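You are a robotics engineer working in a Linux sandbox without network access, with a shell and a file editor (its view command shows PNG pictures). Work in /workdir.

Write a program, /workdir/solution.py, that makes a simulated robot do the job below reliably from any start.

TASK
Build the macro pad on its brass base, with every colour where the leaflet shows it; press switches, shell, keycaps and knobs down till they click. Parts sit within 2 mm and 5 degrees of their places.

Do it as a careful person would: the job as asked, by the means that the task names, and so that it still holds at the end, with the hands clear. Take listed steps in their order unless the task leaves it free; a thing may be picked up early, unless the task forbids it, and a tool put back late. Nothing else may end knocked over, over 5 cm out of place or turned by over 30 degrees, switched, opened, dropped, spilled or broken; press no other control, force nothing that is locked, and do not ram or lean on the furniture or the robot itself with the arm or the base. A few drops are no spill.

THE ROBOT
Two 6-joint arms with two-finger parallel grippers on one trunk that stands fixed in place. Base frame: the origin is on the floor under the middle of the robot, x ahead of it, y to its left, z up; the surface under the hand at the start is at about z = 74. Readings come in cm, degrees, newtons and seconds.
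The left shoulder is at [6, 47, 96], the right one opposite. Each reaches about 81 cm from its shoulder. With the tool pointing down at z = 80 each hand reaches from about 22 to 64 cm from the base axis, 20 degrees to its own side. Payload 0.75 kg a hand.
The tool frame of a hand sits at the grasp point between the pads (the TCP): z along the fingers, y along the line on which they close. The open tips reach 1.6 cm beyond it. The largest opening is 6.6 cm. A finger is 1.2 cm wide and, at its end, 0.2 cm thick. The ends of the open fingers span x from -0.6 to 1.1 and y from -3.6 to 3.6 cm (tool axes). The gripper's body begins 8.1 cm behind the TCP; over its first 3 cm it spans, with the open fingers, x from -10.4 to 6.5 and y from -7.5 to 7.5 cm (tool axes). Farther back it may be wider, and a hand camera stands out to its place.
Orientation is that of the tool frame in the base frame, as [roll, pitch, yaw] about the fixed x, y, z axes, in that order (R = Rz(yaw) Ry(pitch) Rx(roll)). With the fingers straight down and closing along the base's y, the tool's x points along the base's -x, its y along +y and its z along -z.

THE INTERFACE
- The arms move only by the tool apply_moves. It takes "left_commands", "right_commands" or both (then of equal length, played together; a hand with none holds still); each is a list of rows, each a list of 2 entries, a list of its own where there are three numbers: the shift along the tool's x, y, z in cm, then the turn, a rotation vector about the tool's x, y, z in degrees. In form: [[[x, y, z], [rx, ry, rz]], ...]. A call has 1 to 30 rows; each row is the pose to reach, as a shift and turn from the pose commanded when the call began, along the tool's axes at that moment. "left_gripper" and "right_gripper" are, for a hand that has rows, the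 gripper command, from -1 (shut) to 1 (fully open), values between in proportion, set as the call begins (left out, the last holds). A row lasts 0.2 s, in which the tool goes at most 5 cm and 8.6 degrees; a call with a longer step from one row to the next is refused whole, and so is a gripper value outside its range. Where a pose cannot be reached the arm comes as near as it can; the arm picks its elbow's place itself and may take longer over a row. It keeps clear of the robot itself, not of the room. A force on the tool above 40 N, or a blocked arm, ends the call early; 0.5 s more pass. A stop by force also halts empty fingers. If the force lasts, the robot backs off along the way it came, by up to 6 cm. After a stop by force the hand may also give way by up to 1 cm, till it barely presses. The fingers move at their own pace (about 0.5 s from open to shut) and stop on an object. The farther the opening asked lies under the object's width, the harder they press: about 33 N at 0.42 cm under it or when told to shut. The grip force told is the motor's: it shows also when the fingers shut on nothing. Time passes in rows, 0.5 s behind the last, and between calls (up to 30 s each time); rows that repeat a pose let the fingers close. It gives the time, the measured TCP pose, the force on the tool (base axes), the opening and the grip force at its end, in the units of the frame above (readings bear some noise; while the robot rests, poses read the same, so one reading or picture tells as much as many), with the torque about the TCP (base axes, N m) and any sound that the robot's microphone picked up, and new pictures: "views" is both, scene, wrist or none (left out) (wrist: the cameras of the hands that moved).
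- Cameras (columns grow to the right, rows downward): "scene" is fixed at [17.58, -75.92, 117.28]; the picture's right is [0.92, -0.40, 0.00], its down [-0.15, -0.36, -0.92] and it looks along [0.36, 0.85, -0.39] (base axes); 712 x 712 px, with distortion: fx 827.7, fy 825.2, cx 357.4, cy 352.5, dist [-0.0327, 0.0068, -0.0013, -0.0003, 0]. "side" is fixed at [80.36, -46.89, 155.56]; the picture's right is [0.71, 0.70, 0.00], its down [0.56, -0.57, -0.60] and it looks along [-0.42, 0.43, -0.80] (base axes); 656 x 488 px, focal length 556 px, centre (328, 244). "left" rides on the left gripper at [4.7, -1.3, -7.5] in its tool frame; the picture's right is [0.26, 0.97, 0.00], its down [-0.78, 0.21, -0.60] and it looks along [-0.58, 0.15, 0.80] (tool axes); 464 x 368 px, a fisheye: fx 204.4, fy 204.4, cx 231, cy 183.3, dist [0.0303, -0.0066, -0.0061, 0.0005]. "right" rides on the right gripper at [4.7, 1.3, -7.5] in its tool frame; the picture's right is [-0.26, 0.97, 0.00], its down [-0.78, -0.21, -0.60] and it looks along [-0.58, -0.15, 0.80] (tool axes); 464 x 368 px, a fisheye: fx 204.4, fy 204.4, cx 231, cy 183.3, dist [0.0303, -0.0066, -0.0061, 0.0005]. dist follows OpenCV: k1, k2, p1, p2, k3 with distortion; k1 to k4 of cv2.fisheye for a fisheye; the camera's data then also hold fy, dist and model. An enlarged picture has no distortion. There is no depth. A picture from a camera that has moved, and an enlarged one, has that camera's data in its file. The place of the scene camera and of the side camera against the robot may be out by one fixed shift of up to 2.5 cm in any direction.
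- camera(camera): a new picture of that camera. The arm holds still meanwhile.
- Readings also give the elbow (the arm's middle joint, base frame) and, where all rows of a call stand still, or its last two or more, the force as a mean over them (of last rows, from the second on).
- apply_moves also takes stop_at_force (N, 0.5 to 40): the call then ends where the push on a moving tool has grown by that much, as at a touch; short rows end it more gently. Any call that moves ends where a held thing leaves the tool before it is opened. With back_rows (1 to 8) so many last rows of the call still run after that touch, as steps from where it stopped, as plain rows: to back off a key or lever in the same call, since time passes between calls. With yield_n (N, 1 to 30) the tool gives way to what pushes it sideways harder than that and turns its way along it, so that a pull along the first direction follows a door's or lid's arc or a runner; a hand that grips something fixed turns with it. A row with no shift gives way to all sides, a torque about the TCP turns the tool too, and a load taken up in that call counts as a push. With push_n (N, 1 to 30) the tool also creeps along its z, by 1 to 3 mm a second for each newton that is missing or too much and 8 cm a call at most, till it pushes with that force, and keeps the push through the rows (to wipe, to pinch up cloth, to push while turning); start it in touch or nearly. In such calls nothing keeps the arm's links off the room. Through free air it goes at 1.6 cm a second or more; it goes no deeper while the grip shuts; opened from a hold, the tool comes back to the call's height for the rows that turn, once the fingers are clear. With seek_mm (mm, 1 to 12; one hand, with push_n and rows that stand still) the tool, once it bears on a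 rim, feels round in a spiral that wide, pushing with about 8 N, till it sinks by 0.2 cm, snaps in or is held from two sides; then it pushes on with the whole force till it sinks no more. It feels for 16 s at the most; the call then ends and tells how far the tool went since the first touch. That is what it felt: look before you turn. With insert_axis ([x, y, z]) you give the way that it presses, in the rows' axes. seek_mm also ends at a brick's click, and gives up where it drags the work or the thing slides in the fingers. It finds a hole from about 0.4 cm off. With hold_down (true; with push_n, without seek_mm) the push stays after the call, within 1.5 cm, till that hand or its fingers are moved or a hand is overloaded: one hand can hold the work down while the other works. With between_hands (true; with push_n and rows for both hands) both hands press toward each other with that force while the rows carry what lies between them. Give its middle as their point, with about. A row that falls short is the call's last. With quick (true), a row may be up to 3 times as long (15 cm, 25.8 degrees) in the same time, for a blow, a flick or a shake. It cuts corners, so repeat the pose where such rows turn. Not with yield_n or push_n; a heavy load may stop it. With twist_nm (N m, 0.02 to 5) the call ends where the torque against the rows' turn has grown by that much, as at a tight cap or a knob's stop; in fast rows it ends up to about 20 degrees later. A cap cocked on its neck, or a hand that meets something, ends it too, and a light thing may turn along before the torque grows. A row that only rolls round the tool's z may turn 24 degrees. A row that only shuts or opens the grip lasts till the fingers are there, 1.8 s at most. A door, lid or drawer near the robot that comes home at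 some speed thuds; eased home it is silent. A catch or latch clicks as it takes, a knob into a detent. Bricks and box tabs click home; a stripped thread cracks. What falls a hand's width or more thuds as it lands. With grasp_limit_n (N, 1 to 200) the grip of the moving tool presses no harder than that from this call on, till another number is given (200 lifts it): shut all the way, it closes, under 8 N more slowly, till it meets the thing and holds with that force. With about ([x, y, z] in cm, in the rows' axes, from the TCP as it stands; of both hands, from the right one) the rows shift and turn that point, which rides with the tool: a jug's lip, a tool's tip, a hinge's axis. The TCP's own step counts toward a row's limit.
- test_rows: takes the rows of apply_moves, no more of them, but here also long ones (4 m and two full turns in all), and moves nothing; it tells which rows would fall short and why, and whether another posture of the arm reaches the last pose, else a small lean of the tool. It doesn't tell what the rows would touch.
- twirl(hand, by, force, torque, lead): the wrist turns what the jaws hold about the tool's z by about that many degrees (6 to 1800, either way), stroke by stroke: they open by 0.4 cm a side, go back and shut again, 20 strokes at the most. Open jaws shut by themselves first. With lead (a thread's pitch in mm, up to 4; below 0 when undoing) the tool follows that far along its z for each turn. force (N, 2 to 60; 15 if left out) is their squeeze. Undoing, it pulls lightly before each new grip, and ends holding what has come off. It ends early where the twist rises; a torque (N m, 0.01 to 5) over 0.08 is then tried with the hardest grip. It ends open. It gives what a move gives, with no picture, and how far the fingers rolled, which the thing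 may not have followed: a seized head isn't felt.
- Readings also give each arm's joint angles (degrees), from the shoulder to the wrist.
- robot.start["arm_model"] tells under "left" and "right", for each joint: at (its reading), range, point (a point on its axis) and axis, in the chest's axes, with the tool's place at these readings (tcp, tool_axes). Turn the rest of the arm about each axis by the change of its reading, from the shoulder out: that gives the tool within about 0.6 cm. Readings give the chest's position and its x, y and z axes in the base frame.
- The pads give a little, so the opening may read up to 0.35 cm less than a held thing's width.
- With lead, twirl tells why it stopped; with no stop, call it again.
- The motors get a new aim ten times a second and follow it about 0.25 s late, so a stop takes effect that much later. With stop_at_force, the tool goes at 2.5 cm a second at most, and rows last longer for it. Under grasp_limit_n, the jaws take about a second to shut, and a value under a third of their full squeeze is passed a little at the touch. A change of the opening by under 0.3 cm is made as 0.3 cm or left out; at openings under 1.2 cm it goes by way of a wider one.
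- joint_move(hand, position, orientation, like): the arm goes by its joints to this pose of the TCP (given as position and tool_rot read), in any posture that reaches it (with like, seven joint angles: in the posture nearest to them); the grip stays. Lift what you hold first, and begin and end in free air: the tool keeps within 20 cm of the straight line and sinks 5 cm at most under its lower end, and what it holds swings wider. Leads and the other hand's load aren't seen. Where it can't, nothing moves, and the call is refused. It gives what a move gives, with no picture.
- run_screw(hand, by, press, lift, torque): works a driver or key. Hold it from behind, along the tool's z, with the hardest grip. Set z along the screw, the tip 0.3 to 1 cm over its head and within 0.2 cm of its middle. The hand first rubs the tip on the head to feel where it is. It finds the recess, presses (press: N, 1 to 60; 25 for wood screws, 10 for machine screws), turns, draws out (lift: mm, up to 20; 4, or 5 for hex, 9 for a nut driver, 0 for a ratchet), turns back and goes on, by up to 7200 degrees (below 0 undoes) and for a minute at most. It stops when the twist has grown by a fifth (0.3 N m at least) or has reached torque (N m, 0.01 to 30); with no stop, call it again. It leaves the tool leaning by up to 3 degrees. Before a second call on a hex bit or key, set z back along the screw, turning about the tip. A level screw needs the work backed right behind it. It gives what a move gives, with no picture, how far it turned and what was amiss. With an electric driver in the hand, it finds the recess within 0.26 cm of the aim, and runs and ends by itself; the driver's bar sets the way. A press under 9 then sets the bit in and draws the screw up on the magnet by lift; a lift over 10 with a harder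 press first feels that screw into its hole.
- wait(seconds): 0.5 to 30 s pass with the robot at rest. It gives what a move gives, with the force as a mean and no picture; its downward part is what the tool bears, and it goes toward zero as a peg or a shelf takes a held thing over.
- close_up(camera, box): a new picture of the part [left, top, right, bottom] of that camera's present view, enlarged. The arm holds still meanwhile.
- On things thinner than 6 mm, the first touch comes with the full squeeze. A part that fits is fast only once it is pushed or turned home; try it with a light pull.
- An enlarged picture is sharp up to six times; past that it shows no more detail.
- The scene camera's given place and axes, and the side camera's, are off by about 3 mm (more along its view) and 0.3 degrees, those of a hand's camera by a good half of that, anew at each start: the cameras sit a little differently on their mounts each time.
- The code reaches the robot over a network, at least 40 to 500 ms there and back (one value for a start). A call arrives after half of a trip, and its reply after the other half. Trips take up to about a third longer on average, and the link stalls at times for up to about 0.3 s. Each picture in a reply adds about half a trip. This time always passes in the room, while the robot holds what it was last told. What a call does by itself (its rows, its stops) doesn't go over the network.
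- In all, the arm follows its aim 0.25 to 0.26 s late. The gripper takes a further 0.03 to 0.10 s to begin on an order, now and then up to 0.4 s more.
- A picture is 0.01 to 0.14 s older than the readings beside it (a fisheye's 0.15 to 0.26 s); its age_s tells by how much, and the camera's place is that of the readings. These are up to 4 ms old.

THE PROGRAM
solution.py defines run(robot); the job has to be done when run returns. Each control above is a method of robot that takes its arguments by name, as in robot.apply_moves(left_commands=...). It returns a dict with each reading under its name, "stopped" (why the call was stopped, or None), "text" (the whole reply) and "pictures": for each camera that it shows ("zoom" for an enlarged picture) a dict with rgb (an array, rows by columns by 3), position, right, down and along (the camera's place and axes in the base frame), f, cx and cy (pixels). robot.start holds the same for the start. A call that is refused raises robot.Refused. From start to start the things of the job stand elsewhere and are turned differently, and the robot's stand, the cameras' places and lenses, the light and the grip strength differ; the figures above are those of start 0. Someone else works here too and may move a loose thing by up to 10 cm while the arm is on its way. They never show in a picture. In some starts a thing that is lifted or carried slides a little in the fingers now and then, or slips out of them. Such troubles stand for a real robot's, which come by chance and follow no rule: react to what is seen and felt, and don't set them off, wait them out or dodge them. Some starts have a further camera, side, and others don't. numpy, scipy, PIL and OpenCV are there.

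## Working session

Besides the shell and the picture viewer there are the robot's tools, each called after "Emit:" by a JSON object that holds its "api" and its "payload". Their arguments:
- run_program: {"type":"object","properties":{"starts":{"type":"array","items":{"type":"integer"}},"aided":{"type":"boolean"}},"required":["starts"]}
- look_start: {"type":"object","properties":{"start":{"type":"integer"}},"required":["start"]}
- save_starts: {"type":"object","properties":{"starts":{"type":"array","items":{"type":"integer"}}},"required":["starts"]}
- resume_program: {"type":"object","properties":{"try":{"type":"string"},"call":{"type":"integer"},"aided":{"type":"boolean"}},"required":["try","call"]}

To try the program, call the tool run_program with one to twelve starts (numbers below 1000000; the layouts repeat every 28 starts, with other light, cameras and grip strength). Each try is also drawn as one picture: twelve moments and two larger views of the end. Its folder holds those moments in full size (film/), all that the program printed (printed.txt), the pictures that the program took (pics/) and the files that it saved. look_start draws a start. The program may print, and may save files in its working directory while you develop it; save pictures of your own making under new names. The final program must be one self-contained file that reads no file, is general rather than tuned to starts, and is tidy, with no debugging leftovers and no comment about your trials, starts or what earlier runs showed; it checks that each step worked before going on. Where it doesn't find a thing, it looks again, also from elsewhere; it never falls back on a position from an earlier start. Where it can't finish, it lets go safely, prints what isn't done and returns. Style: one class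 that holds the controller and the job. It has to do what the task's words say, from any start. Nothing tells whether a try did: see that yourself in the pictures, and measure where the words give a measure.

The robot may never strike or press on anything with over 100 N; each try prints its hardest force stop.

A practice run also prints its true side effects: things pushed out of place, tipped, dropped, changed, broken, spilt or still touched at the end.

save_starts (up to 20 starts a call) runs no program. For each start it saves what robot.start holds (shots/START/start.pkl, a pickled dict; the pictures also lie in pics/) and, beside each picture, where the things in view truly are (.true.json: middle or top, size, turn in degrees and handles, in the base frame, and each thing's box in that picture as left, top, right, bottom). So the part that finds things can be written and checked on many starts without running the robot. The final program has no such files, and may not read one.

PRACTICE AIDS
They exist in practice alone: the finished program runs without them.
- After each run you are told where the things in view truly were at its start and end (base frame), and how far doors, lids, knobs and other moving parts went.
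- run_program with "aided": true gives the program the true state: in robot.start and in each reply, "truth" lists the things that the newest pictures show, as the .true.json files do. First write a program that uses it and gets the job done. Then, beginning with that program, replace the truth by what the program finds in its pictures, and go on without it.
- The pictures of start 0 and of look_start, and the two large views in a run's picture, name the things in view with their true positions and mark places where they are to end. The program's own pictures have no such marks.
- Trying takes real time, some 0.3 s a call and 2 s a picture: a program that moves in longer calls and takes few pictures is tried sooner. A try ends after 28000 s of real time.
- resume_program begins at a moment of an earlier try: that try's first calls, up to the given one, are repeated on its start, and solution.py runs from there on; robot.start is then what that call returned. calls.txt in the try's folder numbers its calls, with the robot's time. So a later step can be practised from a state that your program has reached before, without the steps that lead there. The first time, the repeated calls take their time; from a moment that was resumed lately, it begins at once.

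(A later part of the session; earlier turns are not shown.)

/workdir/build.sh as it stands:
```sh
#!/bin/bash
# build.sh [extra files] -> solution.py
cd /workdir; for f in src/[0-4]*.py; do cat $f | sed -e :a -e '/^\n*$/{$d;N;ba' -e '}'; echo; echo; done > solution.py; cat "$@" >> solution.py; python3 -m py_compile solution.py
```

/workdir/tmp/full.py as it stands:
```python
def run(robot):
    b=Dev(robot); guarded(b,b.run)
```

Emit:
{"api": "run_program", "payload": {"starts": [287,288,289,290,291,292,293,294,295,296,297,298]}}

```text
start 287: the program ran to its end; ended at 1163 s after 811 calls; force stops 0; side effects: none; picture: runs/056_start287/film.png
truly, at the start (base frame, cm): green pad board middle [55.6, 41.6, 76.4], turned -86.0 degrees; silver pad plate middle [63.1, 36.5, 75.4], turned -90.0 degrees; cream pad shell middle [46.5, 30.8, 76.0], turned 97.0 degrees; teal pad switch middle [55.5, -22.4, 75.8], turned -94.0 degrees; orange pad switch middle [56.3, -9.9, 75.8], turned -94.0 degrees; purple pad switch middle [55.2, -26.6, 75.8], turned -94.0 degrees; pink pad switch middle [56.0, -14.1, 75.8], turned -94.0 degrees; white pad switch middle [55.8, -18.2, 75.8], turned -94.0 degrees; red pad keycap middle [51.1, -13.5, 75.0], turned -94.0 degrees; yellow pad keycap middle [50.2, -26.7, 75.0], turned -94.0 degrees; green pad keycap middle [50.8, -17.9, 75.0], turned -94.0 degrees; blue pad keycap middle [51.3, -9.1, 75.0], turned -94.0 degrees; grey pad keycap middle [50.5, -22.3, 75.0], turned -94.0 degrees; gold pad knob middle [45.6, -21.1, 75.1], turned -94.0 degrees; silver pad knob middle [46.0, -14.1, 75.1], turned -94.0 degrees; brass pad base middle [49.0, 10.0, 75.1], turned -90.0 degrees
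truly, at the end (base frame, cm): green pad board middle [48.9, 10.2, 76.7], turned -90.0 degrees; silver pad plate middle [48.9, 10.2, 76.0], turned -90.0 degrees; cream pad shell middle [46.6, 31.4, 76.0], turned 98.0 degrees; teal pad switch middle [48.9, 16.6, 76.3], turned -90.0 degrees; orange pad switch middle [56.0, -12.4, 75.2], turned 104.0 degrees; purple pad switch middle [54.0, -24.8, 75.8], turned -89.0 degrees; pink pad switch middle [53.5, -11.9, 75.8], turned -97.0 degrees; white pad switch middle [53.7, -18.1, 75.8], turned -47.0 degrees; red pad keycap middle [48.1, -12.2, 75.0], turned -88.0 degrees; yellow pad keycap middle [48.7, -25.3, 75.0], turned -89.0 degrees; green pad keycap middle [47.6, -16.7, 75.0], turned -86.0 degrees; blue pad keycap middle [47.7, -7.9, 75.0], turned -90.0 degrees; grey pad keycap middle [48.4, -21.0, 75.0], turned -87.0 degrees; gold pad knob middle [43.2, -20.4, 75.1], turned -89.0 degrees; silver pad knob middle [42.8, -13.3, 75.1], turned -87.0 degrees; black key parts tray middle [48.6, -16.6, 74.7], turned -88.0 degrees
Try 1: stopped in row 17 (left hand): the held thing left the tool; the commanded pose is now the measured one.
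Try 2: the silver plate isn't where it was.
Try 3: stopped in row 12 (left hand): the held thing left the tool; the commanded pose is now the measured one.
Try 1: stopped in row 6 (right hand): the held thing left the tool; the commanded pose is now the measured one.
Try 2: the right hand fell short.
Try 3: the right hand fell short.
Try 4: the right hand fell short.
Try 5: the right hand fell short.
Try 6: the right hand fell short.
Try 7: the right hand fell short.
Try 8: the right hand fell short.
Try 1: the right hand fell short.
Try 2: the right hand fell short.
Try 3: the right hand fell short.
Try 4: the right hand fell short.
Try 5: the right hand fell short.
Try 6: the right hand fell short.
Try 7: the right hand fell short.
Try 8: the right hand fell short.
Not done: fitting the orange switch, fitting the purple switch, fitting the pink switch, fitting the white switch, fitting the cream shell, fitting the red keycap, fitting the yellow keycap, fitting the green keycap, fitting the blue keycap, fitting the grey keycap, fitting the gold knob, fitting the silver knob.

start 288: the program ran to its end; ended at 1850 s after 1183 calls; force stops 0; side effects: none; picture: runs/056_start288/film.png
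truly, at the start (base frame, cm): green pad board middle [55.0, 26.5, 76.4], turned -90.0 degrees; silver pad plate middle [63.1, 26.5, 75.4], turned -90.0 degrees; cream pad shell middle [44.2, 20.0, 76.1], turned -117.0 degrees; teal pad switch middle [56.1, -31.3, 75.8], turned -92.0 degrees; orange pad switch middle [56.6, -18.7, 75.8], turned -92.0 degrees; purple pad switch middle [55.9, -35.5, 75.8], turned -92.0 degrees; pink pad switch middle [56.4, -22.9, 75.8], turned -92.0 degrees; white pad switch middle [56.3, -27.1, 75.8], turned -92.0 degrees; red pad keycap middle [51.4, -22.5, 75.0], turned -92.0 degrees; yellow pad keycap middle [50.9, -35.7, 75.0], turned -92.0 degrees; green pad keycap middle [51.3, -26.9, 75.0], turned -92.0 degrees; blue pad keycap middle [51.6, -18.1, 75.0], turned -92.0 degrees; grey pad keycap middle [51.1, -31.3, 75.0], turned -92.0 degrees; gold pad knob middle [46.1, -30.2, 75.1], turned -92.0 degrees; silver pad knob middle [46.4, -23.2, 75.1], turned -92.0 degrees; brass pad base middle [49.0, 0.0, 75.1], turned -90.0 degrees
truly, at the end (base frame, cm): green pad board middle [48.9, -0.3, 76.7], turned -91.0 degrees; silver pad plate middle [48.9, -0.3, 76.0], turned -91.0 degrees; cream pad shell middle [48.9, -0.3, 75.9], turned -91.0 degrees; teal pad switch middle [49.0, 6.1, 76.3], turned -91.0 degrees; orange pad switch middle [48.9, 4.2, 76.3], turned -91.0 degrees; purple pad switch middle [48.9, 2.3, 76.3], turned -91.0 degrees; pink pad switch middle [48.9, 0.4, 76.3], turned -90.0 degrees; white pad switch middle [48.9, -1.5, 76.3], turned -91.0 degrees; red pad keycap middle [49.0, 6.1, 77.3], turned -91.0 degrees; yellow pad keycap middle [48.9, 4.2, 77.3], turned -91.0 degrees; green pad keycap middle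 [48.9, 2.3, 77.3], turned -91.0 degrees; blue pad keycap middle [48.9, 0.4, 77.3], turned -91.0 degrees; grey pad keycap middle [48.9, -1.5, 77.3], turned -91.0 degrees; gold pad knob middle [48.8, -4.2, 77.6], turned -90.0 degrees; silver pad knob middle [48.8, -7.0, 77.6], turned -90.0 degrees; black key parts tray middle [49.7, -28.4, 74.7], turned -92.0 degrees
Try 1: the teal switch doesn't slide into its place.
The macro pad is built.

start 289: the program ran to its end; ended at 1600 s after 978 calls; force stops 0; side effects: none; picture: runs/056_start289/film.png
truly, at the start (base frame, cm): green pad board middle [55.0, 41.5, 76.4], turned -90.0 degrees; silver pad plate middle [63.1, 41.5, 75.4], turned -90.0 degrees; cream pad shell middle [45.2, 41.8, 76.1], turned -101.0 degrees; teal pad switch middle [56.5, -15.7, 75.8], turned -90.0 degrees; orange pad switch middle [56.5, -3.1, 75.8], turned -90.0 degrees; purple pad switch middle [56.5, -19.9, 75.8], turned -90.0 degrees; pink pad switch middle [56.5, -7.3, 75.8], turned -90.0 degrees; white pad switch middle [56.5, -11.5, 75.8], turned -90.0 degrees; red pad keycap middle [51.5, -7.1, 75.0], turned -90.0 degrees; yellow pad keycap middle [51.5, -20.3, 75.0], turned -90.0 degrees; green pad keycap middle [51.5, -11.5, 75.0], turned -90.0 degrees; blue pad keycap middle [51.5, -2.7, 75.0], turned -90.0 degrees; grey pad keycap middle [51.5, -15.9, 75.0], turned -90.0 degrees; gold pad knob middle [46.5, -15.0, 75.1], turned -90.0 degrees; silver pad knob middle [46.5, -8.0, 75.1], turned -90.0 degrees; black key parts tray middle [51.5, -11.5, 74.7], turned -90.0 degrees
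truly, at the end (base frame, cm): green pad board middle [49.0, 14.9, 76.7], turned -91.0 degrees; silver pad plate middle [49.0, 14.9, 76.0], turned -91.0 degrees; cream pad shell middle [49.0, 14.9, 75.9], turned -91.0 degrees; teal pad switch middle [49.1, 21.3, 76.3], turned -91.0 degrees; orange pad switch middle [49.0, 19.4, 76.3], turned -91.0 degrees; purple pad switch middle [49.0, 17.5, 76.3], turned -91.0 degrees; pink pad switch middle [49.0, 15.6, 76.3], turned -91.0 degrees; white pad switch middle [49.0, 13.7, 76.3], turned -91.0 degrees; red pad keycap middle [49.1, 21.3, 77.3], turned -92.0 degrees; yellow pad keycap middle [49.0, 19.4, 77.3], turned -91.0 degrees; green pad keycap middle [49.0, 17.5, 77.3], turned -91.0 degrees; blue pad keycap middle [49.0, 15.6, 77.3], turned -91.0 degrees; grey pad keycap middle [49.0, 13.7, 77.3], turned -91.0 degrees; gold pad knob middle [48.9, 11.0, 77.6], turned -91.0 degrees; silver pad knob middle [48.9, 8.2, 77.6], turned -91.0 degrees; teal t-shirt middle [37.9, -58.6, 78.6], its own corners (two of the hem, then the upper outer ends) [[47.7, -62.9, 74.2], [44.5, -61.0, 74.1], [47.5, -54.6, 77.0], [47.5, -56.1, 74.4]], the middle of its top edge [32.0, -56.5, 81.9], 12% lying open
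The macro pad is built.

start 290: the program ran to its end; ended at 636 s after 371 calls; force stops 0; side effects: none; picture: runs/056_start290/film.png
truly, at the start (base frame, cm): green pad board middle [55.0, 21.5, 76.4], turned -90.0 degrees; silver pad plate middle [63.1, 21.5, 75.4], turned -90.0 degrees; cream pad shell middle [45.6, 20.9, 76.1], turned -112.0 degrees; teal pad switch middle [56.1, -35.8, 75.8], turned -91.0 degrees; orange pad switch middle [56.4, -23.2, 75.8], turned -91.0 degrees; purple pad switch middle [56.1, -40.0, 75.8], turned -91.0 degrees; pink pad switch middle [56.3, -27.4, 75.8], turned -91.0 degrees; white pad switch middle [56.2, -31.6, 75.8], turned -91.0 degrees; red pad keycap middle [51.3, -27.1, 75.0], turned -91.0 degrees; yellow pad keycap middle [51.0, -40.3, 75.0], turned -91.0 degrees; green pad keycap middle [51.2, -31.5, 75.0], turned -91.0 degrees; blue pad keycap middle [51.4, -22.7, 75.0], turned -91.0 degrees; grey pad keycap middle [51.1, -35.9, 75.0], turned -91.0 degrees; gold pad knob middle [46.2, -34.8, 75.1], turned -91.0 degrees; silver pad knob middle [46.3, -27.8, 75.1], turned -91.0 degrees; brass pad base middle [49.0, -5.0, 75.1], turned -90.0 degrees
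truly, at the end (base frame, cm): green pad board middle [48.6, -4.8, 76.7], turned -88.0 degrees; silver pad plate middle [53.8, -6.3, 74.2], turned -88.0 degrees; cream pad shell middle [45.8, 20.5, 76.1], turned -114.0 degrees; teal pad switch middle [56.1, -35.8, 75.8], turned -91.0 degrees; orange pad switch middle [56.4, -23.2, 75.8], turned -91.0 degrees; purple pad switch middle [56.1, -40.0, 75.8], turned -91.0 degrees; pink pad switch middle [56.3, -27.4, 75.8], turned -91.0 degrees; white pad switch middle [56.2, -31.6, 75.8], turned -91.0 degrees; red pad keycap middle [51.3, -27.1, 75.0], turned -91.0 degrees; yellow pad keycap middle [51.0, -40.3, 75.0], turned -91.0 degrees; green pad keycap middle [51.2, -31.5, 75.0], turned -91.0 degrees; blue pad keycap middle [51.4, -22.7, 75.0], turned -91.0 degrees; grey pad keycap middle [51.1, -35.9, 75.0], turned -91.0 degrees; gold pad knob middle [46.2, -34.8, 75.1], turned -91.0 degrees; silver pad knob middle [46.3, -27.8, 75.1], turned -91.0 degrees; yellow duster middle [49.3, 45.6, 76.7], its own corners [[51.1, 41.4, 74.5], [60.8, 45.3, 74.5], [53.3, 39.2, 74.5], [38.0, 46.2, 74.1]], 25% lying open
Try 1: stopped in row 6 (left hand): the held thing left the tool; the commanded pose is now the measured one.
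Try 2: the fingers don't get round the silver plate.
Try 3: stopped in row 5 (left hand): the held thing left the tool; the commanded pose is now the measured one.
Try 4: the fingers don't get round the silver plate.
Try 5: the fingers don't get round the silver plate.
Try 6: the fingers don't get round the silver plate.
Try 7: the fingers don't get round the silver plate.
Try 8: the fingers don't get round the silver plate.
Not done: fitting the silver plate, fitting the teal switch, fitting the orange switch, fitting the purple switch, fitting the pink switch, fitting the white switch, fitting the cream shell, fitting the red keycap, fitting the yellow keycap, fitting the green keycap, fitting the blue keycap, fitting the grey keycap, fitting the gold knob, fitting the silver knob.

start 291: the program ran to its end; ended at 1655 s after 1011 calls; force stops 0; side effects: none; picture: runs/056_start291/film.png
truly, at the start (base frame, cm): green pad board middle [55.2, 38.7, 76.5], turned -82.0 degrees; silver pad plate middle [62.8, 41.8, 75.4], turned -91.0 degrees; cream pad shell middle [46.6, 42.1, 76.0], turned -91.0 degrees; teal pad switch middle [54.8, -17.7, 75.8], turned -96.0 degrees; orange pad switch middle [56.1, -5.1, 75.8], turned -96.0 degrees; purple pad switch middle [54.4, -21.9, 75.8], turned -96.0 degrees; pink pad switch middle [55.7, -9.3, 75.8], turned -96.0 degrees; white pad switch middle [55.2, -13.5, 75.8], turned -96.0 degrees; red pad keycap middle [50.7, -8.6, 75.0], turned -96.0 degrees; yellow pad keycap middle [49.3, -21.7, 75.0], turned -96.0 degrees; green pad keycap middle [50.2, -13.0, 75.0], turned -96.0 degrees; blue pad keycap middle [51.2, -4.2, 75.0], turned -96.0 degrees; grey pad keycap middle [49.8,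 -17.4, 75.0], turned -96.0 degrees; gold pad knob middle [44.9, -16.0, 75.1], turned -96.0 degrees; silver pad knob middle [45.6, -9.0, 75.1], turned -96.0 degrees; brass pad base middle [49.0, 15.0, 75.1], turned -90.0 degrees
truly, at the end (base frame, cm): green pad board middle [49.0, 14.9, 76.7], turned -91.0 degrees; silver pad plate middle [49.0, 14.9, 76.0], turned -91.0 degrees; cream pad shell middle [49.0, 14.9, 75.9], turned -91.0 degrees; teal pad switch middle [49.1, 21.3, 76.3], turned -91.0 degrees; orange pad switch middle [49.0, 19.4, 76.3], turned -91.0 degrees; purple pad switch middle [49.0, 17.5, 76.3], turned -91.0 degrees; pink pad switch middle [49.0, 15.6, 76.3], turned -91.0 degrees; white pad switch middle [49.0, 13.7, 76.3], turned -91.0 degrees; red pad keycap middle [49.1, 21.3, 77.3], turned -92.0 degrees; yellow pad keycap middle [49.0, 19.4, 77.3], turned -91.0 degrees; green pad keycap middle [49.0, 17.5, 77.3], turned -92.0 degrees; blue pad keycap middle [49.0, 15.6, 77.3], turned -92.0 degrees; grey pad keycap middle [49.0, 13.7, 77.3], turned -91.0 degrees; gold pad knob middle [48.9, 11.0, 77.6], turned -92.0 degrees; silver pad knob middle [48.9, 8.2, 77.6], turned -92.0 degrees; brass pad base middle [49.0, 14.9, 75.1], turned -91.0 degrees
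The macro pad is built.

start 292: the program ran to its end; ended at 1552 s after 1013 calls; force stops 0; side effects: none; picture: runs/056_start292/film.png
truly, at the start (base frame, cm): green pad board middle [55.0, 41.5, 76.4], turned -90.0 degrees; silver pad plate middle [63.1, 41.5, 75.4], turned -90.0 degrees; cream pad shell middle [46.8, 39.2, 76.0], turned 91.0 degrees; teal pad switch middle [56.5, -15.7, 75.8], turned -90.0 degrees; orange pad switch middle [56.5, -3.1, 75.8], turned -90.0 degrees; purple pad switch middle [56.5, -19.9, 75.8], turned -90.0 degrees; pink pad switch middle [56.5, -7.3, 75.8], turned -90.0 degrees; white pad switch middle [56.5, -11.5, 75.8], turned -90.0 degrees; red pad keycap middle [51.5, -7.1, 75.0], turned -90.0 degrees; yellow pad keycap middle [51.5, -20.3, 75.0], turned -90.0 degrees; green pad keycap middle [51.5, -11.5, 75.0], turned -90.0 degrees; blue pad keycap middle [51.5, -2.7, 75.0], turned -90.0 degrees; grey pad keycap middle [51.5, -15.9, 75.0], turned -90.0 degrees; gold pad knob middle [46.5, -15.0, 75.1], turned -90.0 degrees; silver pad knob middle [46.5, -8.0, 75.1], turned -90.0 degrees; brass pad base middle [49.0, 15.0, 75.1], turned -90.0 degrees
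truly, at the end (base frame, cm): green pad board middle [48.8, 14.6, 76.7], turned -91.0 degrees; silver pad plate middle [48.8, 14.6, 76.0], turned -91.0 degrees; cream pad shell middle [48.8, 14.7, 75.9], turned -91.0 degrees; teal pad switch middle [48.9, 21.0, 76.3], turned -91.0 degrees; orange pad switch middle [48.9, 19.1, 76.3], turned -91.0 degrees; purple pad switch middle [48.8, 17.2, 76.3], turned -91.0 degrees; pink pad switch middle [48.8, 15.3, 76.3], turned -91.0 degrees; white pad switch middle [48.8, 13.4, 76.3], turned -91.0 degrees; red pad keycap middle [48.9, 21.0, 77.3], turned -92.0 degrees; yellow pad keycap middle [48.9, 19.1, 77.3], turned -92.0 degrees; green pad keycap middle [48.8, 17.2, 77.3], turned -91.0 degrees; blue pad keycap middle [48.8, 15.3, 77.3], turned -91.0 degrees; grey pad keycap middle [48.8, 13.4, 77.3], turned -91.0 degrees; gold pad knob middle [48.7, 10.7, 77.6], turned -92.0 degrees; silver pad knob middle [48.7, 7.9, 77.6], turned -91.0 degrees; teal t-shirt middle [37.9, -58.6, 78.6], its own corners (two of the hem, then the upper outer ends) [[47.7, -62.9, 74.2], [44.5, -61.0, 74.1], [47.5, -54.6, 77.0], [47.5, -56.1, 74.4]], the middle of its top edge [32.0, -56.5, 81.9], 12% lying open
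The macro pad is built.

start 293: the program ran to its end; ended at 1515 s after 1035 calls; force stops 0; side effects: none; picture: runs/056_start293/film.png
truly, at the start (base frame, cm): green pad board middle [55.0, 21.5, 76.4], turned -90.0 degrees; silver pad plate middle [63.1, 21.5, 75.4], turned -90.0 degrees; cream pad shell middle [46.9, 21.5, 76.0], turned -90.0 degrees; teal pad switch middle [56.5, -35.7, 75.8], turned -90.0 degrees; orange pad switch middle [56.5, -23.1, 75.8], turned -90.0 degrees; purple pad switch middle [56.5, -39.9, 75.8], turned -90.0 degrees; pink pad switch middle [56.5, -27.3, 75.8], turned -90.0 degrees; white pad switch middle [56.5, -31.5, 75.8], turned -90.0 degrees; red pad keycap middle [51.5, -27.1, 75.0], turned -90.0 degrees; yellow pad keycap middle [51.5, -40.3, 75.0], turned -90.0 degrees; green pad keycap middle [51.5, -31.5, 75.0], turned -90.0 degrees; blue pad keycap middle [51.5, -22.7, 75.0], turned -90.0 degrees; grey pad keycap middle [51.5, -35.9, 75.0], turned -90.0 degrees; gold pad knob middle [46.5, -35.0, 75.1], turned -90.0 degrees; silver pad knob middle [46.5, -28.0, 75.1], turned -90.0 degrees; black key parts tray middle [51.5, -31.5, 74.7], turned -90.0 degrees
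truly, at the end (base frame, cm): green pad board middle [48.8, -4.8, 76.7], turned -88.0 degrees; silver pad plate middle [48.8, -4.8, 76.0], turned -88.0 degrees; cream pad shell middle [48.8, -4.8, 75.9], turned -88.0 degrees; teal pad switch middle [48.6, 1.6, 76.3], turned -88.0 degrees; orange pad switch middle [48.6, -0.3, 76.3], turned -88.0 degrees; purple pad switch middle [48.7, -2.2, 76.3], turned -88.0 degrees; pink pad switch middle [48.8, -4.1, 76.3], turned -88.0 degrees; white pad switch middle [48.8, -6.0, 76.3], turned -88.0 degrees; red pad keycap middle [48.6, 1.6, 77.3], turned -88.0 degrees; yellow pad keycap middle [48.6, -0.3, 77.3], turned -88.0 degrees; green pad keycap middle [48.7, -2.2, 77.3], turned -88.0 degrees; blue pad keycap middle [48.8, -4.1, 77.3], turned -88.0 degrees; grey pad keycap middle [48.8, -6.0, 77.3], turned -89.0 degrees; gold pad knob middle [49.0, -8.7, 77.6], turned -86.0 degrees; silver pad knob middle [49.1, -11.5, 77.6], turned -90.0 degrees; black key parts tray middle [51.2, -31.5, 74.7], turned -90.0 degrees
Try 1: the gold knob isn't where it was.
The macro pad is built.

start 294: the program ran to its end; ended at 1852 s after 1127 calls; force stops 0; side effects: none; picture: runs/056_start294/film.png
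truly, at the start (base frame, cm): green pad board middle [60.0, 26.5, 76.4], turned -90.0 degrees; silver pad plate middle [68.1, 26.5, 75.4], turned -90.0 degrees; cream pad shell middle [51.9, 26.5, 76.0], turned -90.0 degrees; teal pad switch middle [60.3, -32.1, 75.8], turned -92.0 degrees; orange pad switch middle [60.6, -19.5, 75.8], turned -92.0 degrees; purple pad switch middle [60.1, -36.3, 75.8], turned -92.0 degrees; pink pad switch middle [60.5, -23.7, 75.8], turned -92.0 degrees; white pad switch middle [60.4, -27.9, 75.8], turned -92.0 degrees; red pad keycap middle [55.5, -23.4, 75.0], turned -92.0 degrees; yellow pad keycap middle [55.1, -36.6, 75.0], turned -92.0 degrees; green pad keycap middle [55.4, -27.8, 75.0], turned -92.0 degrees; blue pad keycap middle [55.6, -19.0, 75.0], turned -92.0 degrees; grey pad keycap middle [55.2, -32.2, 75.0], turned -92.0 degrees; gold pad knob middle [50.3, -31.1, 75.1], turned -92.0 degrees; silver pad knob middle [50.5, -24.1, 75.1], turned -92.0 degrees; brass pad base middle [54.0, 0.0, 75.1], turned -90.0 degrees
truly, at the end (base frame, cm): green pad board middle [52.8, -0.7, 76.7], turned -98.0 degrees; silver pad plate middle [52.8, -0.7, 76.0], turned -98.0 degrees; cream pad shell middle [52.9, -0.7, 75.9], turned -98.0 degrees; teal pad switch middle [53.7, 5.7, 76.3], turned -98.0 degrees; orange pad switch middle [53.4, 3.8, 76.3], turned -98.0 degrees; purple pad switch middle [53.2, 1.9, 76.3], turned -98.0 degrees; pink pad switch middle [52.9, 0.0, 76.3], turned -98.0 degrees; white pad switch middle [52.7, -1.9, 76.3], turned -98.0 degrees; red pad keycap middle [53.7, 5.7, 77.3], turned -98.0 degrees; yellow pad keycap middle [53.4, 3.8, 77.3], turned -98.0 degrees; green pad keycap middle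 [53.2, 1.9, 77.3], turned -98.0 degrees; blue pad keycap middle [52.9, 0.0, 77.3], turned -98.0 degrees; grey pad keycap middle [52.7, -1.9, 77.3], turned -98.0 degrees; gold pad knob middle [52.3, -4.5, 77.6], turned -98.0 degrees; silver pad knob middle [51.9, -7.3, 77.6], turned -99.0 degrees; black key parts tray middle [55.3, -28.1, 74.7], turned -90.0 degrees
The macro pad is built.

start 295: the program ran to its end; ended at 1809 s after 953 calls; force stops 0; side effects: none; picture: runs/056_start295/film.png
truly, at the start (base frame, cm): green pad board middle [55.0, 36.5, 76.4], turned -90.0 degrees; silver pad plate middle [63.1, 36.5, 75.4], turned -90.0 degrees; cream pad shell middle [46.9, 36.5, 76.0], turned -90.0 degrees; teal pad switch middle [56.5, -20.7, 75.8], turned -90.0 degrees; orange pad switch middle [56.5, -8.1, 75.8], turned -90.0 degrees; purple pad switch middle [56.5, -24.9, 75.8], turned -90.0 degrees; pink pad switch middle [56.5, -12.3, 75.8], turned -90.0 degrees; white pad switch middle [56.5, -16.5, 75.8], turned -90.0 degrees; red pad keycap middle [51.5, -12.1, 75.0], turned -90.0 degrees; yellow pad keycap middle [51.5, -25.3, 75.0], turned -90.0 degrees; green pad keycap middle [51.5, -16.5, 75.0], turned -90.0 degrees; blue pad keycap middle [51.5, -7.7, 75.0], turned -90.0 degrees; grey pad keycap middle [51.5, -20.9, 75.0], turned -90.0 degrees; gold pad knob middle [46.5, -20.0, 75.1], turned -90.0 degrees; silver pad knob middle [46.5, -13.0, 75.1], turned -90.0 degrees; brass pad base middle [49.0, 10.0, 75.1], turned -90.0 degrees
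truly, at the end (base frame, cm): green pad board middle [48.9, 9.9, 76.7], turned -93.0 degrees; silver pad plate middle [48.9, 9.9, 76.0], turned -93.0 degrees; cream pad shell middle [48.9, 9.9, 75.9], turned -94.0 degrees; teal pad switch middle [49.3, 16.3, 76.3], turned -93.0 degrees; orange pad switch middle [49.2, 14.4, 76.3], turned -93.0 degrees; purple pad switch middle [49.1, 12.5, 76.3], turned -93.0 degrees; pink pad switch middle [49.0, 10.6, 76.3], turned -93.0 degrees; white pad switch middle [48.9, 8.7, 76.3], turned -93.0 degrees; red pad keycap middle [49.3, 16.3, 77.3], turned -94.0 degrees; yellow pad keycap middle [49.2, 14.4, 77.3], turned -94.0 degrees; green pad keycap middle [49.1, 12.5, 77.3], turned -94.0 degrees; blue pad keycap middle [49.0, 10.6, 77.3], turned -94.0 degrees; grey pad keycap middle [48.9, 8.7, 77.3], turned -94.0 degrees; gold pad knob middle [48.7, 6.0, 77.6], turned -94.0 degrees; silver pad knob middle [48.6, 3.2, 77.6], turned -95.0 degrees; black case parts tray middle [55.0, 36.5, 74.7], turned -90.0 degrees
The macro pad is built.

start 296: the program ran to its end; ended at 1570 s after 1095 calls; force stops 0; side effects: none; picture: runs/056_start296/film.png
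truly, at the start (base frame, cm): green pad board middle [60.0, 31.5, 76.4], turned -90.0 degrees; silver pad plate middle [68.1, 31.5, 75.4], turned -90.0 degrees; cream pad shell middle [51.9, 31.5, 76.0], turned -90.0 degrees; teal pad switch middle [61.5, -25.7, 75.8], turned -90.0 degrees; orange pad switch middle [61.5, -13.1, 75.8], turned -90.0 degrees; purple pad switch middle [61.5, -29.9, 75.8], turned -90.0 degrees; pink pad switch middle [61.5, -17.3, 75.8], turned -90.0 degrees; white pad switch middle [61.5, -21.5, 75.8], turned -90.0 degrees; red pad keycap middle [56.5, -17.1, 75.0], turned -90.0 degrees; yellow pad keycap middle [56.5, -30.3, 75.0], turned -90.0 degrees; green pad keycap middle [56.5, -21.5, 75.0], turned -90.0 degrees; blue pad keycap middle [56.5, -12.7, 75.0], turned -90.0 degrees; grey pad keycap middle [56.5, -25.9, 75.0], turned -90.0 degrees; gold pad knob middle [51.5, -25.0, 75.1], turned -90.0 degrees; silver pad knob middle [51.5, -18.0, 75.1], turned -90.0 degrees; brass pad base middle [54.0, 5.0, 75.1], turned -90.0 degrees
truly, at the end (base frame, cm): green pad board middle [54.3, 5.0, 76.7], turned -91.0 degrees; silver pad plate middle [54.3, 5.0, 76.0], turned -91.0 degrees; cream pad shell middle [54.3, 4.9, 75.9], turned -91.0 degrees; teal pad switch middle [54.3, 11.4, 76.3], turned -91.0 degrees; orange pad switch middle [54.3, 9.5, 76.3], turned -91.0 degrees; purple pad switch middle [54.3, 7.6, 76.3], turned -91.0 degrees; pink pad switch middle [54.3, 5.6, 76.3], turned -90.0 degrees; white pad switch middle [54.3, 3.7, 76.3], turned -90.0 degrees; red pad keycap middle [54.3, 11.4, 77.3], turned -91.0 degrees; yellow pad keycap middle [54.3, 9.5, 77.3], turned -91.0 degrees; green pad keycap middle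 [54.3, 7.6, 77.3], turned -91.0 degrees; blue pad keycap middle [54.3, 5.6, 77.3], turned -91.0 degrees; grey pad keycap middle [54.3, 3.7, 77.3], turned -90.0 degrees; gold pad knob middle [54.2, 1.1, 77.6], turned -89.0 degrees; silver pad knob middle [54.2, -1.7, 77.6], turned -89.0 degrees; black key parts tray middle [56.7, -20.8, 74.7], turned -90.0 degrees
Try 1: the green keycap doesn't slide into its place.
The macro pad is built.

start 297: the program ran to its end; ended at 1585 s after 1063 calls; force stops 0; side effects: none; picture: runs/056_start297/film.png
truly, at the start (base frame, cm): green pad board middle [60.0, 31.5, 76.4], turned -90.0 degrees; silver pad plate middle [68.1, 31.5, 75.4], turned -90.0 degrees; cream pad shell middle [51.9, 31.5, 76.0], turned -90.0 degrees; teal pad switch middle [61.0, -26.1, 75.8], turned -92.0 degrees; orange pad switch middle [61.5, -13.5, 75.8], turned -92.0 degrees; purple pad switch middle [60.8, -30.3, 75.8], turned -92.0 degrees; pink pad switch middle [61.3, -17.7, 75.8], turned -92.0 degrees; white pad switch middle [61.2, -21.9, 75.8], turned -92.0 degrees; red pad keycap middle [56.4, -17.3, 75.0], turned -92.0 degrees; yellow pad keycap middle [55.8, -30.5, 75.0], turned -92.0 degrees; green pad keycap middle [56.2, -21.7, 75.0], turned -92.0 degrees; blue pad keycap middle [56.5, -12.9, 75.0], turned -92.0 degrees; grey pad keycap middle [56.0, -26.1, 75.0], turned -92.0 degrees; gold pad knob middle [51.0, -25.0, 75.1], turned -92.0 degrees; silver pad knob middle [51.3, -18.0, 75.1], turned -92.0 degrees; brass pad base middle [54.0, 5.0, 75.1], turned -90.0 degrees
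truly, at the end (base frame, cm): green pad board middle [53.8, 5.1, 76.7], turned -90.0 degrees; silver pad plate middle [53.8, 5.1, 76.0], turned -90.0 degrees; cream pad shell middle [53.8, 5.0, 75.9], turned -90.0 degrees; teal pad switch middle [53.7, 11.5, 76.3], turned -90.0 degrees; orange pad switch middle [53.7, 9.5, 76.3], turned -90.0 degrees; purple pad switch middle [53.8, 7.6, 76.3], turned -89.0 degrees; pink pad switch middle [53.8, 5.7, 76.3], turned -90.0 degrees; white pad switch middle [53.8, 3.8, 76.3], turned -90.0 degrees; red pad keycap middle [53.7, 11.5, 77.3], turned -90.0 degrees; yellow pad keycap middle [53.7, 9.5, 77.3], turned -91.0 degrees; green pad keycap middle [53.8, 7.6, 77.3], turned -90.0 degrees; blue pad keycap middle [53.8, 5.7, 77.3], turned -90.0 degrees; grey pad keycap middle [53.8, 3.8, 77.3], turned -90.0 degrees; gold pad knob middle [53.8, 1.2, 77.6], turned -92.0 degrees; silver pad knob middle [53.8, -1.6, 77.6], turned -93.0 degrees; black key parts tray middle [56.2, -22.4, 74.7], turned -88.0 degrees
The macro pad is built.

start 298: the program ran to its end; ended at 1946 s after 1018 calls; force stops 0; side effects: none; picture: runs/056_start298/film.png
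truly, at the start (base frame, cm): green pad board middle [55.0, 31.5, 76.4], turned -90.0 degrees; silver pad plate middle [63.1, 31.5, 75.4], turned -90.0 degrees; cream pad shell middle [42.4, 27.8, 76.2], turned -51.0 degrees; teal pad switch middle [56.1, -27.2, 75.8], turned -90.0 degrees; orange pad switch middle [56.0, -14.6, 75.8], turned -90.0 degrees; purple pad switch middle [56.1, -31.4, 75.8], turned -90.0 degrees; pink pad switch middle [56.0, -18.8, 75.8], turned -90.0 degrees; white pad switch middle [56.0, -23.0, 75.8], turned -90.0 degrees; red pad keycap middle [51.0, -18.6, 75.0], turned -90.0 degrees; yellow pad keycap middle [51.1, -31.8, 75.0], turned -90.0 degrees; green pad keycap middle [51.0, -23.0, 75.0], turned -90.0 degrees; blue pad keycap middle [51.0, -14.2, 75.0], turned -90.0 degrees; grey pad keycap middle [51.1, -27.4, 75.0], turned -90.0 degrees; gold pad knob middle [46.1, -26.5, 75.1], turned -90.0 degrees; silver pad knob middle [46.0, -19.5, 75.1], turned -90.0 degrees; brass pad base middle [49.0, 5.0, 75.1], turned -90.0 degrees
truly, at the end (base frame, cm): green pad board middle [48.9, 4.8, 76.7], turned -91.0 degrees; silver pad plate middle [48.9, 4.8, 76.0], turned -91.0 degrees; cream pad shell middle [48.9, 4.8, 75.9], turned -92.0 degrees; teal pad switch middle [49.1, 11.2, 76.3], turned -91.0 degrees; orange pad switch middle [49.0, 9.3, 76.3], turned -91.0 degrees; purple pad switch middle [49.0, 7.4, 76.3], turned -91.0 degrees; pink pad switch middle [49.0, 5.5, 76.3], turned -91.0 degrees; white pad switch middle [48.9, 3.6, 76.3], turned -91.0 degrees; red pad keycap middle [49.1, 11.2, 77.3], turned -92.0 degrees; yellow pad keycap middle [49.0, 9.3, 77.3], turned -92.0 degrees; green pad keycap middle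 [49.0, 7.4, 77.3], turned -91.0 degrees; blue pad keycap middle [49.0, 5.5, 77.3], turned -92.0 degrees; grey pad keycap middle [48.9, 3.6, 77.3], turned -92.0 degrees; gold pad knob middle [48.8, 0.9, 77.6], turned -92.0 degrees; silver pad knob middle [48.8, -1.9, 77.6], turned -91.0 degrees; black key parts tray middle [51.0, -23.1, 74.7], turned -92.0 degrees
The macro pad is built.
```

```bash
cd /workdir; ls runs/056_start287 runs/056_start287/film; awk '{print $4}' runs/056_start287/calls.txt | uniq -c | tail -75 | awk '{printf "%s:%s ", $1,$2}'; echo; grep -n joint_move runs/056_start287/calls.txt | cut -d: -f2 | tr '\n' ';'
```

```text
runs/056_start287:
calls.txt
film
film.png
pics
printed.txt
solution.py

runs/056_start287/film:
00_0s.png
01_38s.png
02_89s.png
03_133s.png
04_193s.png
05_267s.png
06_416s.png
07_570s.png
08_712s.png
09_849s.png
10_1046s.png
11_1163s.png
2:apply_moves 1:close_up 4:apply_moves 1:close_up 4:apply_moves 2:test_rows 30:apply_moves 1:camera 1:apply_moves 1:camera 1:close_up 2:apply_moves 1:close_up 4:apply_moves 1:close_up 5:apply_moves 4:test_rows 19:apply_moves 1:joint_move 3:apply_moves 1:joint_move 3:apply_moves 1:joint_move 3:apply_moves 1:joint_move 3:apply_moves 1:joint_move 3:apply_moves 1:joint_move 3:apply_moves 1:joint_move 3:apply_moves 1:joint_move 4:apply_moves 1:joint_move 3:apply_moves 1:joint_move 4:apply_moves 1:joint_move 3:apply_moves 1:joint_move 4:apply_moves 1:joint_move 3:apply_moves 1:joint_move 6:apply_moves 1:camera 2:close_up 1:apply_moves 3:close_up 14:apply_moves 3:close_up 1:apply_moves 1:camera 2:close_up 2:apply_moves 1:camera 2:close_up 1:apply_moves 2:close_up 43:apply_moves 2:close_up 1:apply_moves 1:camera 11:close_up 1:apply_moves 1:camera 1:close_up 3:apply_moves 2:close_up 3:apply_moves 2:close_up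 12:apply_moves 2:close_up 2:apply_moves 
1 2.6 s joint_move;4 6.6 s joint_move;194 271.5 s joint_move;228 321.2 s joint_move;489 651.3 s joint_move;627 900.7 s joint_move;631 904.9 s joint_move;635 909.0 s joint_move;639 913.3 s joint_move;643 917.4 s joint_move;647 921.7 s joint_move;651 925.8 s joint_move;655 929.9 s joint_move;660 935.3 s joint_move;664 939.4 s joint_move;669 944.6 s joint_move;673 948.8 s joint_move;678 954.0 s joint_move;682 958.1 s joint_move;
```

View /workdir/runs/056_start287/film.png

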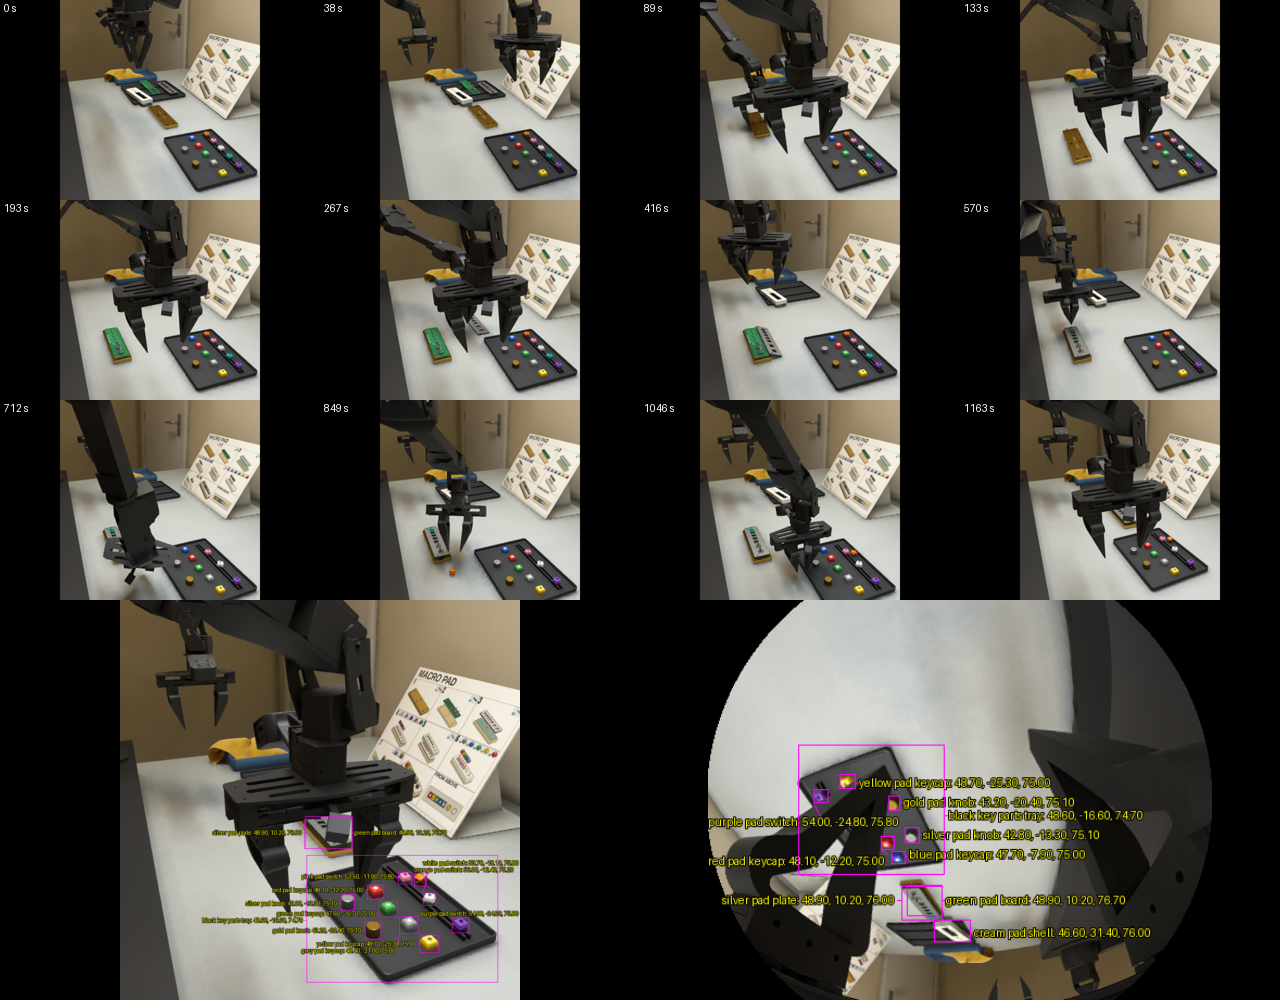

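View /workdir/runs/056_start290/film.png

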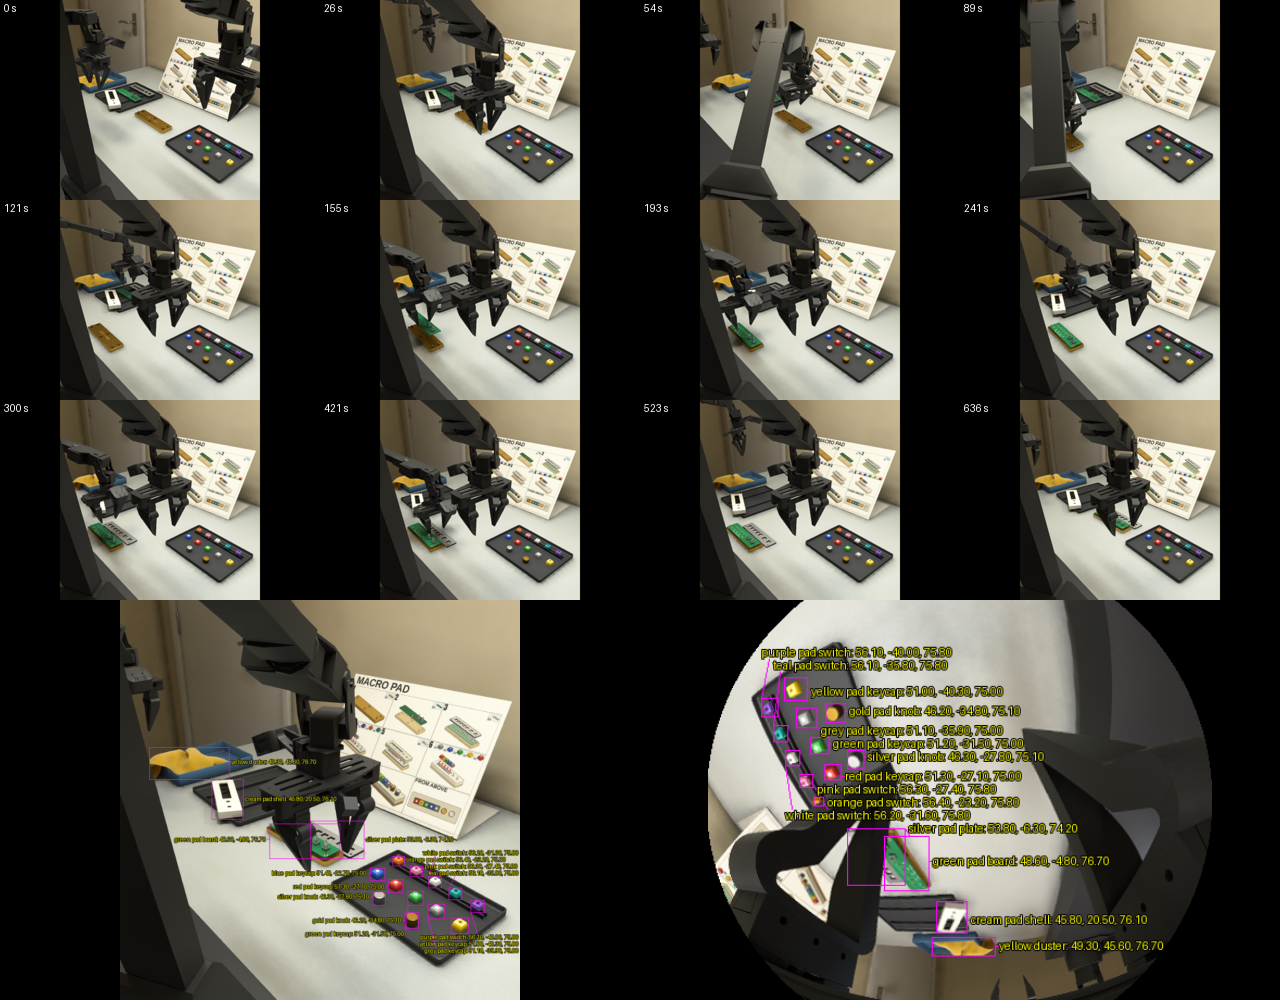

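```bash
cd /workdir; ./build.sh dev/hook.py tmp/full.py
```

```text
(no output)
```

Emit:
{"api": "run_program", "payload": {"starts": [287,290], "aided": true}}

```text
start 287: the program ran to its end; ended at 961 s after 593 calls; force stops 0; side effects: none; picture: runs/057_start287/film.png
truly, at the start (base frame, cm): green pad board middle [55.6, 41.6, 76.4], turned -86.0 degrees; silver pad plate middle [63.1, 36.5, 75.4], turned -90.0 degrees; cream pad shell middle [46.5, 30.8, 76.0], turned 97.0 degrees; teal pad switch middle [55.5, -22.4, 75.8], turned -94.0 degrees; orange pad switch middle [56.3, -9.9, 75.8], turned -94.0 degrees; purple pad switch middle [55.2, -26.6, 75.8], turned -94.0 degrees; pink pad switch middle [56.0, -14.1, 75.8], turned -94.0 degrees; white pad switch middle [55.8, -18.2, 75.8], turned -94.0 degrees; red pad keycap middle [51.1, -13.5, 75.0], turned -94.0 degrees; yellow pad keycap middle [50.2, -26.7, 75.0], turned -94.0 degrees; green pad keycap middle [50.8, -17.9, 75.0], turned -94.0 degrees; blue pad keycap middle [51.3, -9.1, 75.0], turned -94.0 degrees; grey pad keycap middle [50.5, -22.3, 75.0], turned -94.0 degrees; gold pad knob middle [45.6, -21.1, 75.1], turned -94.0 degrees; silver pad knob middle [46.0, -14.1, 75.1], turned -94.0 degrees; brass pad base middle [49.0, 10.0, 75.1], turned -90.0 degrees
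truly, at the end (base frame, cm): green pad board middle [49.0, 10.6, 76.7], turned -90.0 degrees; silver pad plate middle [49.0, 10.6, 76.0], turned -90.0 degrees; cream pad shell middle [46.6, 31.6, 76.0], turned 98.0 degrees; teal pad switch middle [49.0, 17.0, 76.3], turned -89.0 degrees; orange pad switch middle [49.0, 15.1, 76.3], turned -90.0 degrees; purple pad switch middle [47.4, -8.7, 75.2], turned -171.0 degrees; pink pad switch middle [55.5, -14.8, 75.8], turned -90.0 degrees; white pad switch middle [55.5, -19.0, 75.8], turned -90.0 degrees; red pad keycap middle [50.8, -14.6, 75.0], turned -91.0 degrees; yellow pad keycap middle [50.5, -27.8, 75.0], turned -90.0 degrees; green pad keycap middle [50.7, -19.0, 75.0], turned -91.0 degrees; blue pad keycap middle [50.8, -10.2, 75.0], turned -91.0 degrees; grey pad keycap middle [50.6, -23.3, 75.0], turned -91.0 degrees; gold pad knob middle [45.9, -22.5, 75.1], turned -91.0 degrees; silver pad knob middle [46.4, -12.5, 75.1], turned -100.0 degrees; black key parts tray middle [50.5, -18.9, 74.7], turned -91.0 degrees
Try 1: stopped in row 13 (right hand): the held thing left the tool; the commanded pose is now the measured one.
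Try 2: the purple switch isn't where it was.
Try 3: the purple switch isn't where it was.
Try 4: the purple switch isn't where it was.
Try 5: the purple switch isn't where it was.
Try 6: the purple switch isn't where it was.
Try 7: the purple switch isn't where it was.
Try 8: the purple switch isn't where it was.
Not done: fitting the purple switch, fitting the pink switch, fitting the white switch, fitting the cream shell, fitting the red keycap, fitting the yellow keycap, fitting the green keycap, fitting the blue keycap, fitting the grey keycap, fitting the gold knob, fitting the silver knob.

start 290: the program ran to its end; ended at 2017 s after 1147 calls; force stops 0; side effects: none; picture: runs/057_start290/film.png
truly, at the start (base frame, cm): green pad board middle [55.0, 21.5, 76.4], turned -90.0 degrees; silver pad plate middle [63.1, 21.5, 75.4], turned -90.0 degrees; cream pad shell middle [45.6, 20.9, 76.1], turned -112.0 degrees; teal pad switch middle [56.1, -35.8, 75.8], turned -91.0 degrees; orange pad switch middle [56.4, -23.2, 75.8], turned -91.0 degrees; purple pad switch middle [56.1, -40.0, 75.8], turned -91.0 degrees; pink pad switch middle [56.3, -27.4, 75.8], turned -91.0 degrees; white pad switch middle [56.2, -31.6, 75.8], turned -91.0 degrees; red pad keycap middle [51.3, -27.1, 75.0], turned -91.0 degrees; yellow pad keycap middle [51.0, -40.3, 75.0], turned -91.0 degrees; green pad keycap middle [51.2, -31.5, 75.0], turned -91.0 degrees; blue pad keycap middle [51.4, -22.7, 75.0], turned -91.0 degrees; grey pad keycap middle [51.1, -35.9, 75.0], turned -91.0 degrees; gold pad knob middle [46.2, -34.8, 75.1], turned -91.0 degrees; silver pad knob middle [46.3, -27.8, 75.1], turned -91.0 degrees; brass pad base middle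 [49.0, -5.0, 75.1], turned -90.0 degrees
truly, at the end (base frame, cm): green pad board middle [48.7, -4.9, 76.7], turned -88.0 degrees; silver pad plate middle [48.7, -4.9, 76.0], turned -88.0 degrees; cream pad shell middle [48.8, -4.9, 75.9], turned -88.0 degrees; teal pad switch middle [48.5, 1.5, 76.3], turned -88.0 degrees; orange pad switch middle [48.6, -0.4, 76.3], turned -88.0 degrees; purple pad switch middle [48.6, -2.3, 76.3], turned -88.0 degrees; pink pad switch middle [48.7, -4.2, 76.3], turned 92.0 degrees; white pad switch middle [48.8, -6.1, 76.3], turned -88.0 degrees; red pad keycap middle [48.5, 1.5, 77.3], turned -89.0 degrees; yellow pad keycap middle [48.6, -0.4, 77.3], turned -89.0 degrees; green pad keycap middle [48.6, -2.3, 77.3], turned -88.0 degrees; blue pad keycap middle [48.7, -4.2, 77.3], turned -88.0 degrees; grey pad keycap middle [48.8, -6.1, 77.3], turned -88.0 degrees; gold pad knob middle [48.9, -8.8, 77.6], turned -89.0 degrees; silver pad knob middle [49.0, -11.6, 77.6], turned -89.0 degrees; black key parts tray middle [51.2, -31.5, 74.7], turned -92.0 degrees
Try 1: the pink switch doesn't sit in the fingers as it should.
Try 2: stopped in row 1 (right hand): the held thing left the tool; the commanded pose is now the measured one.
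Try 1: stopped in row 13 (right hand): the held thing left the tool; the commanded pose is now the measured one.
The macro pad is built.
```

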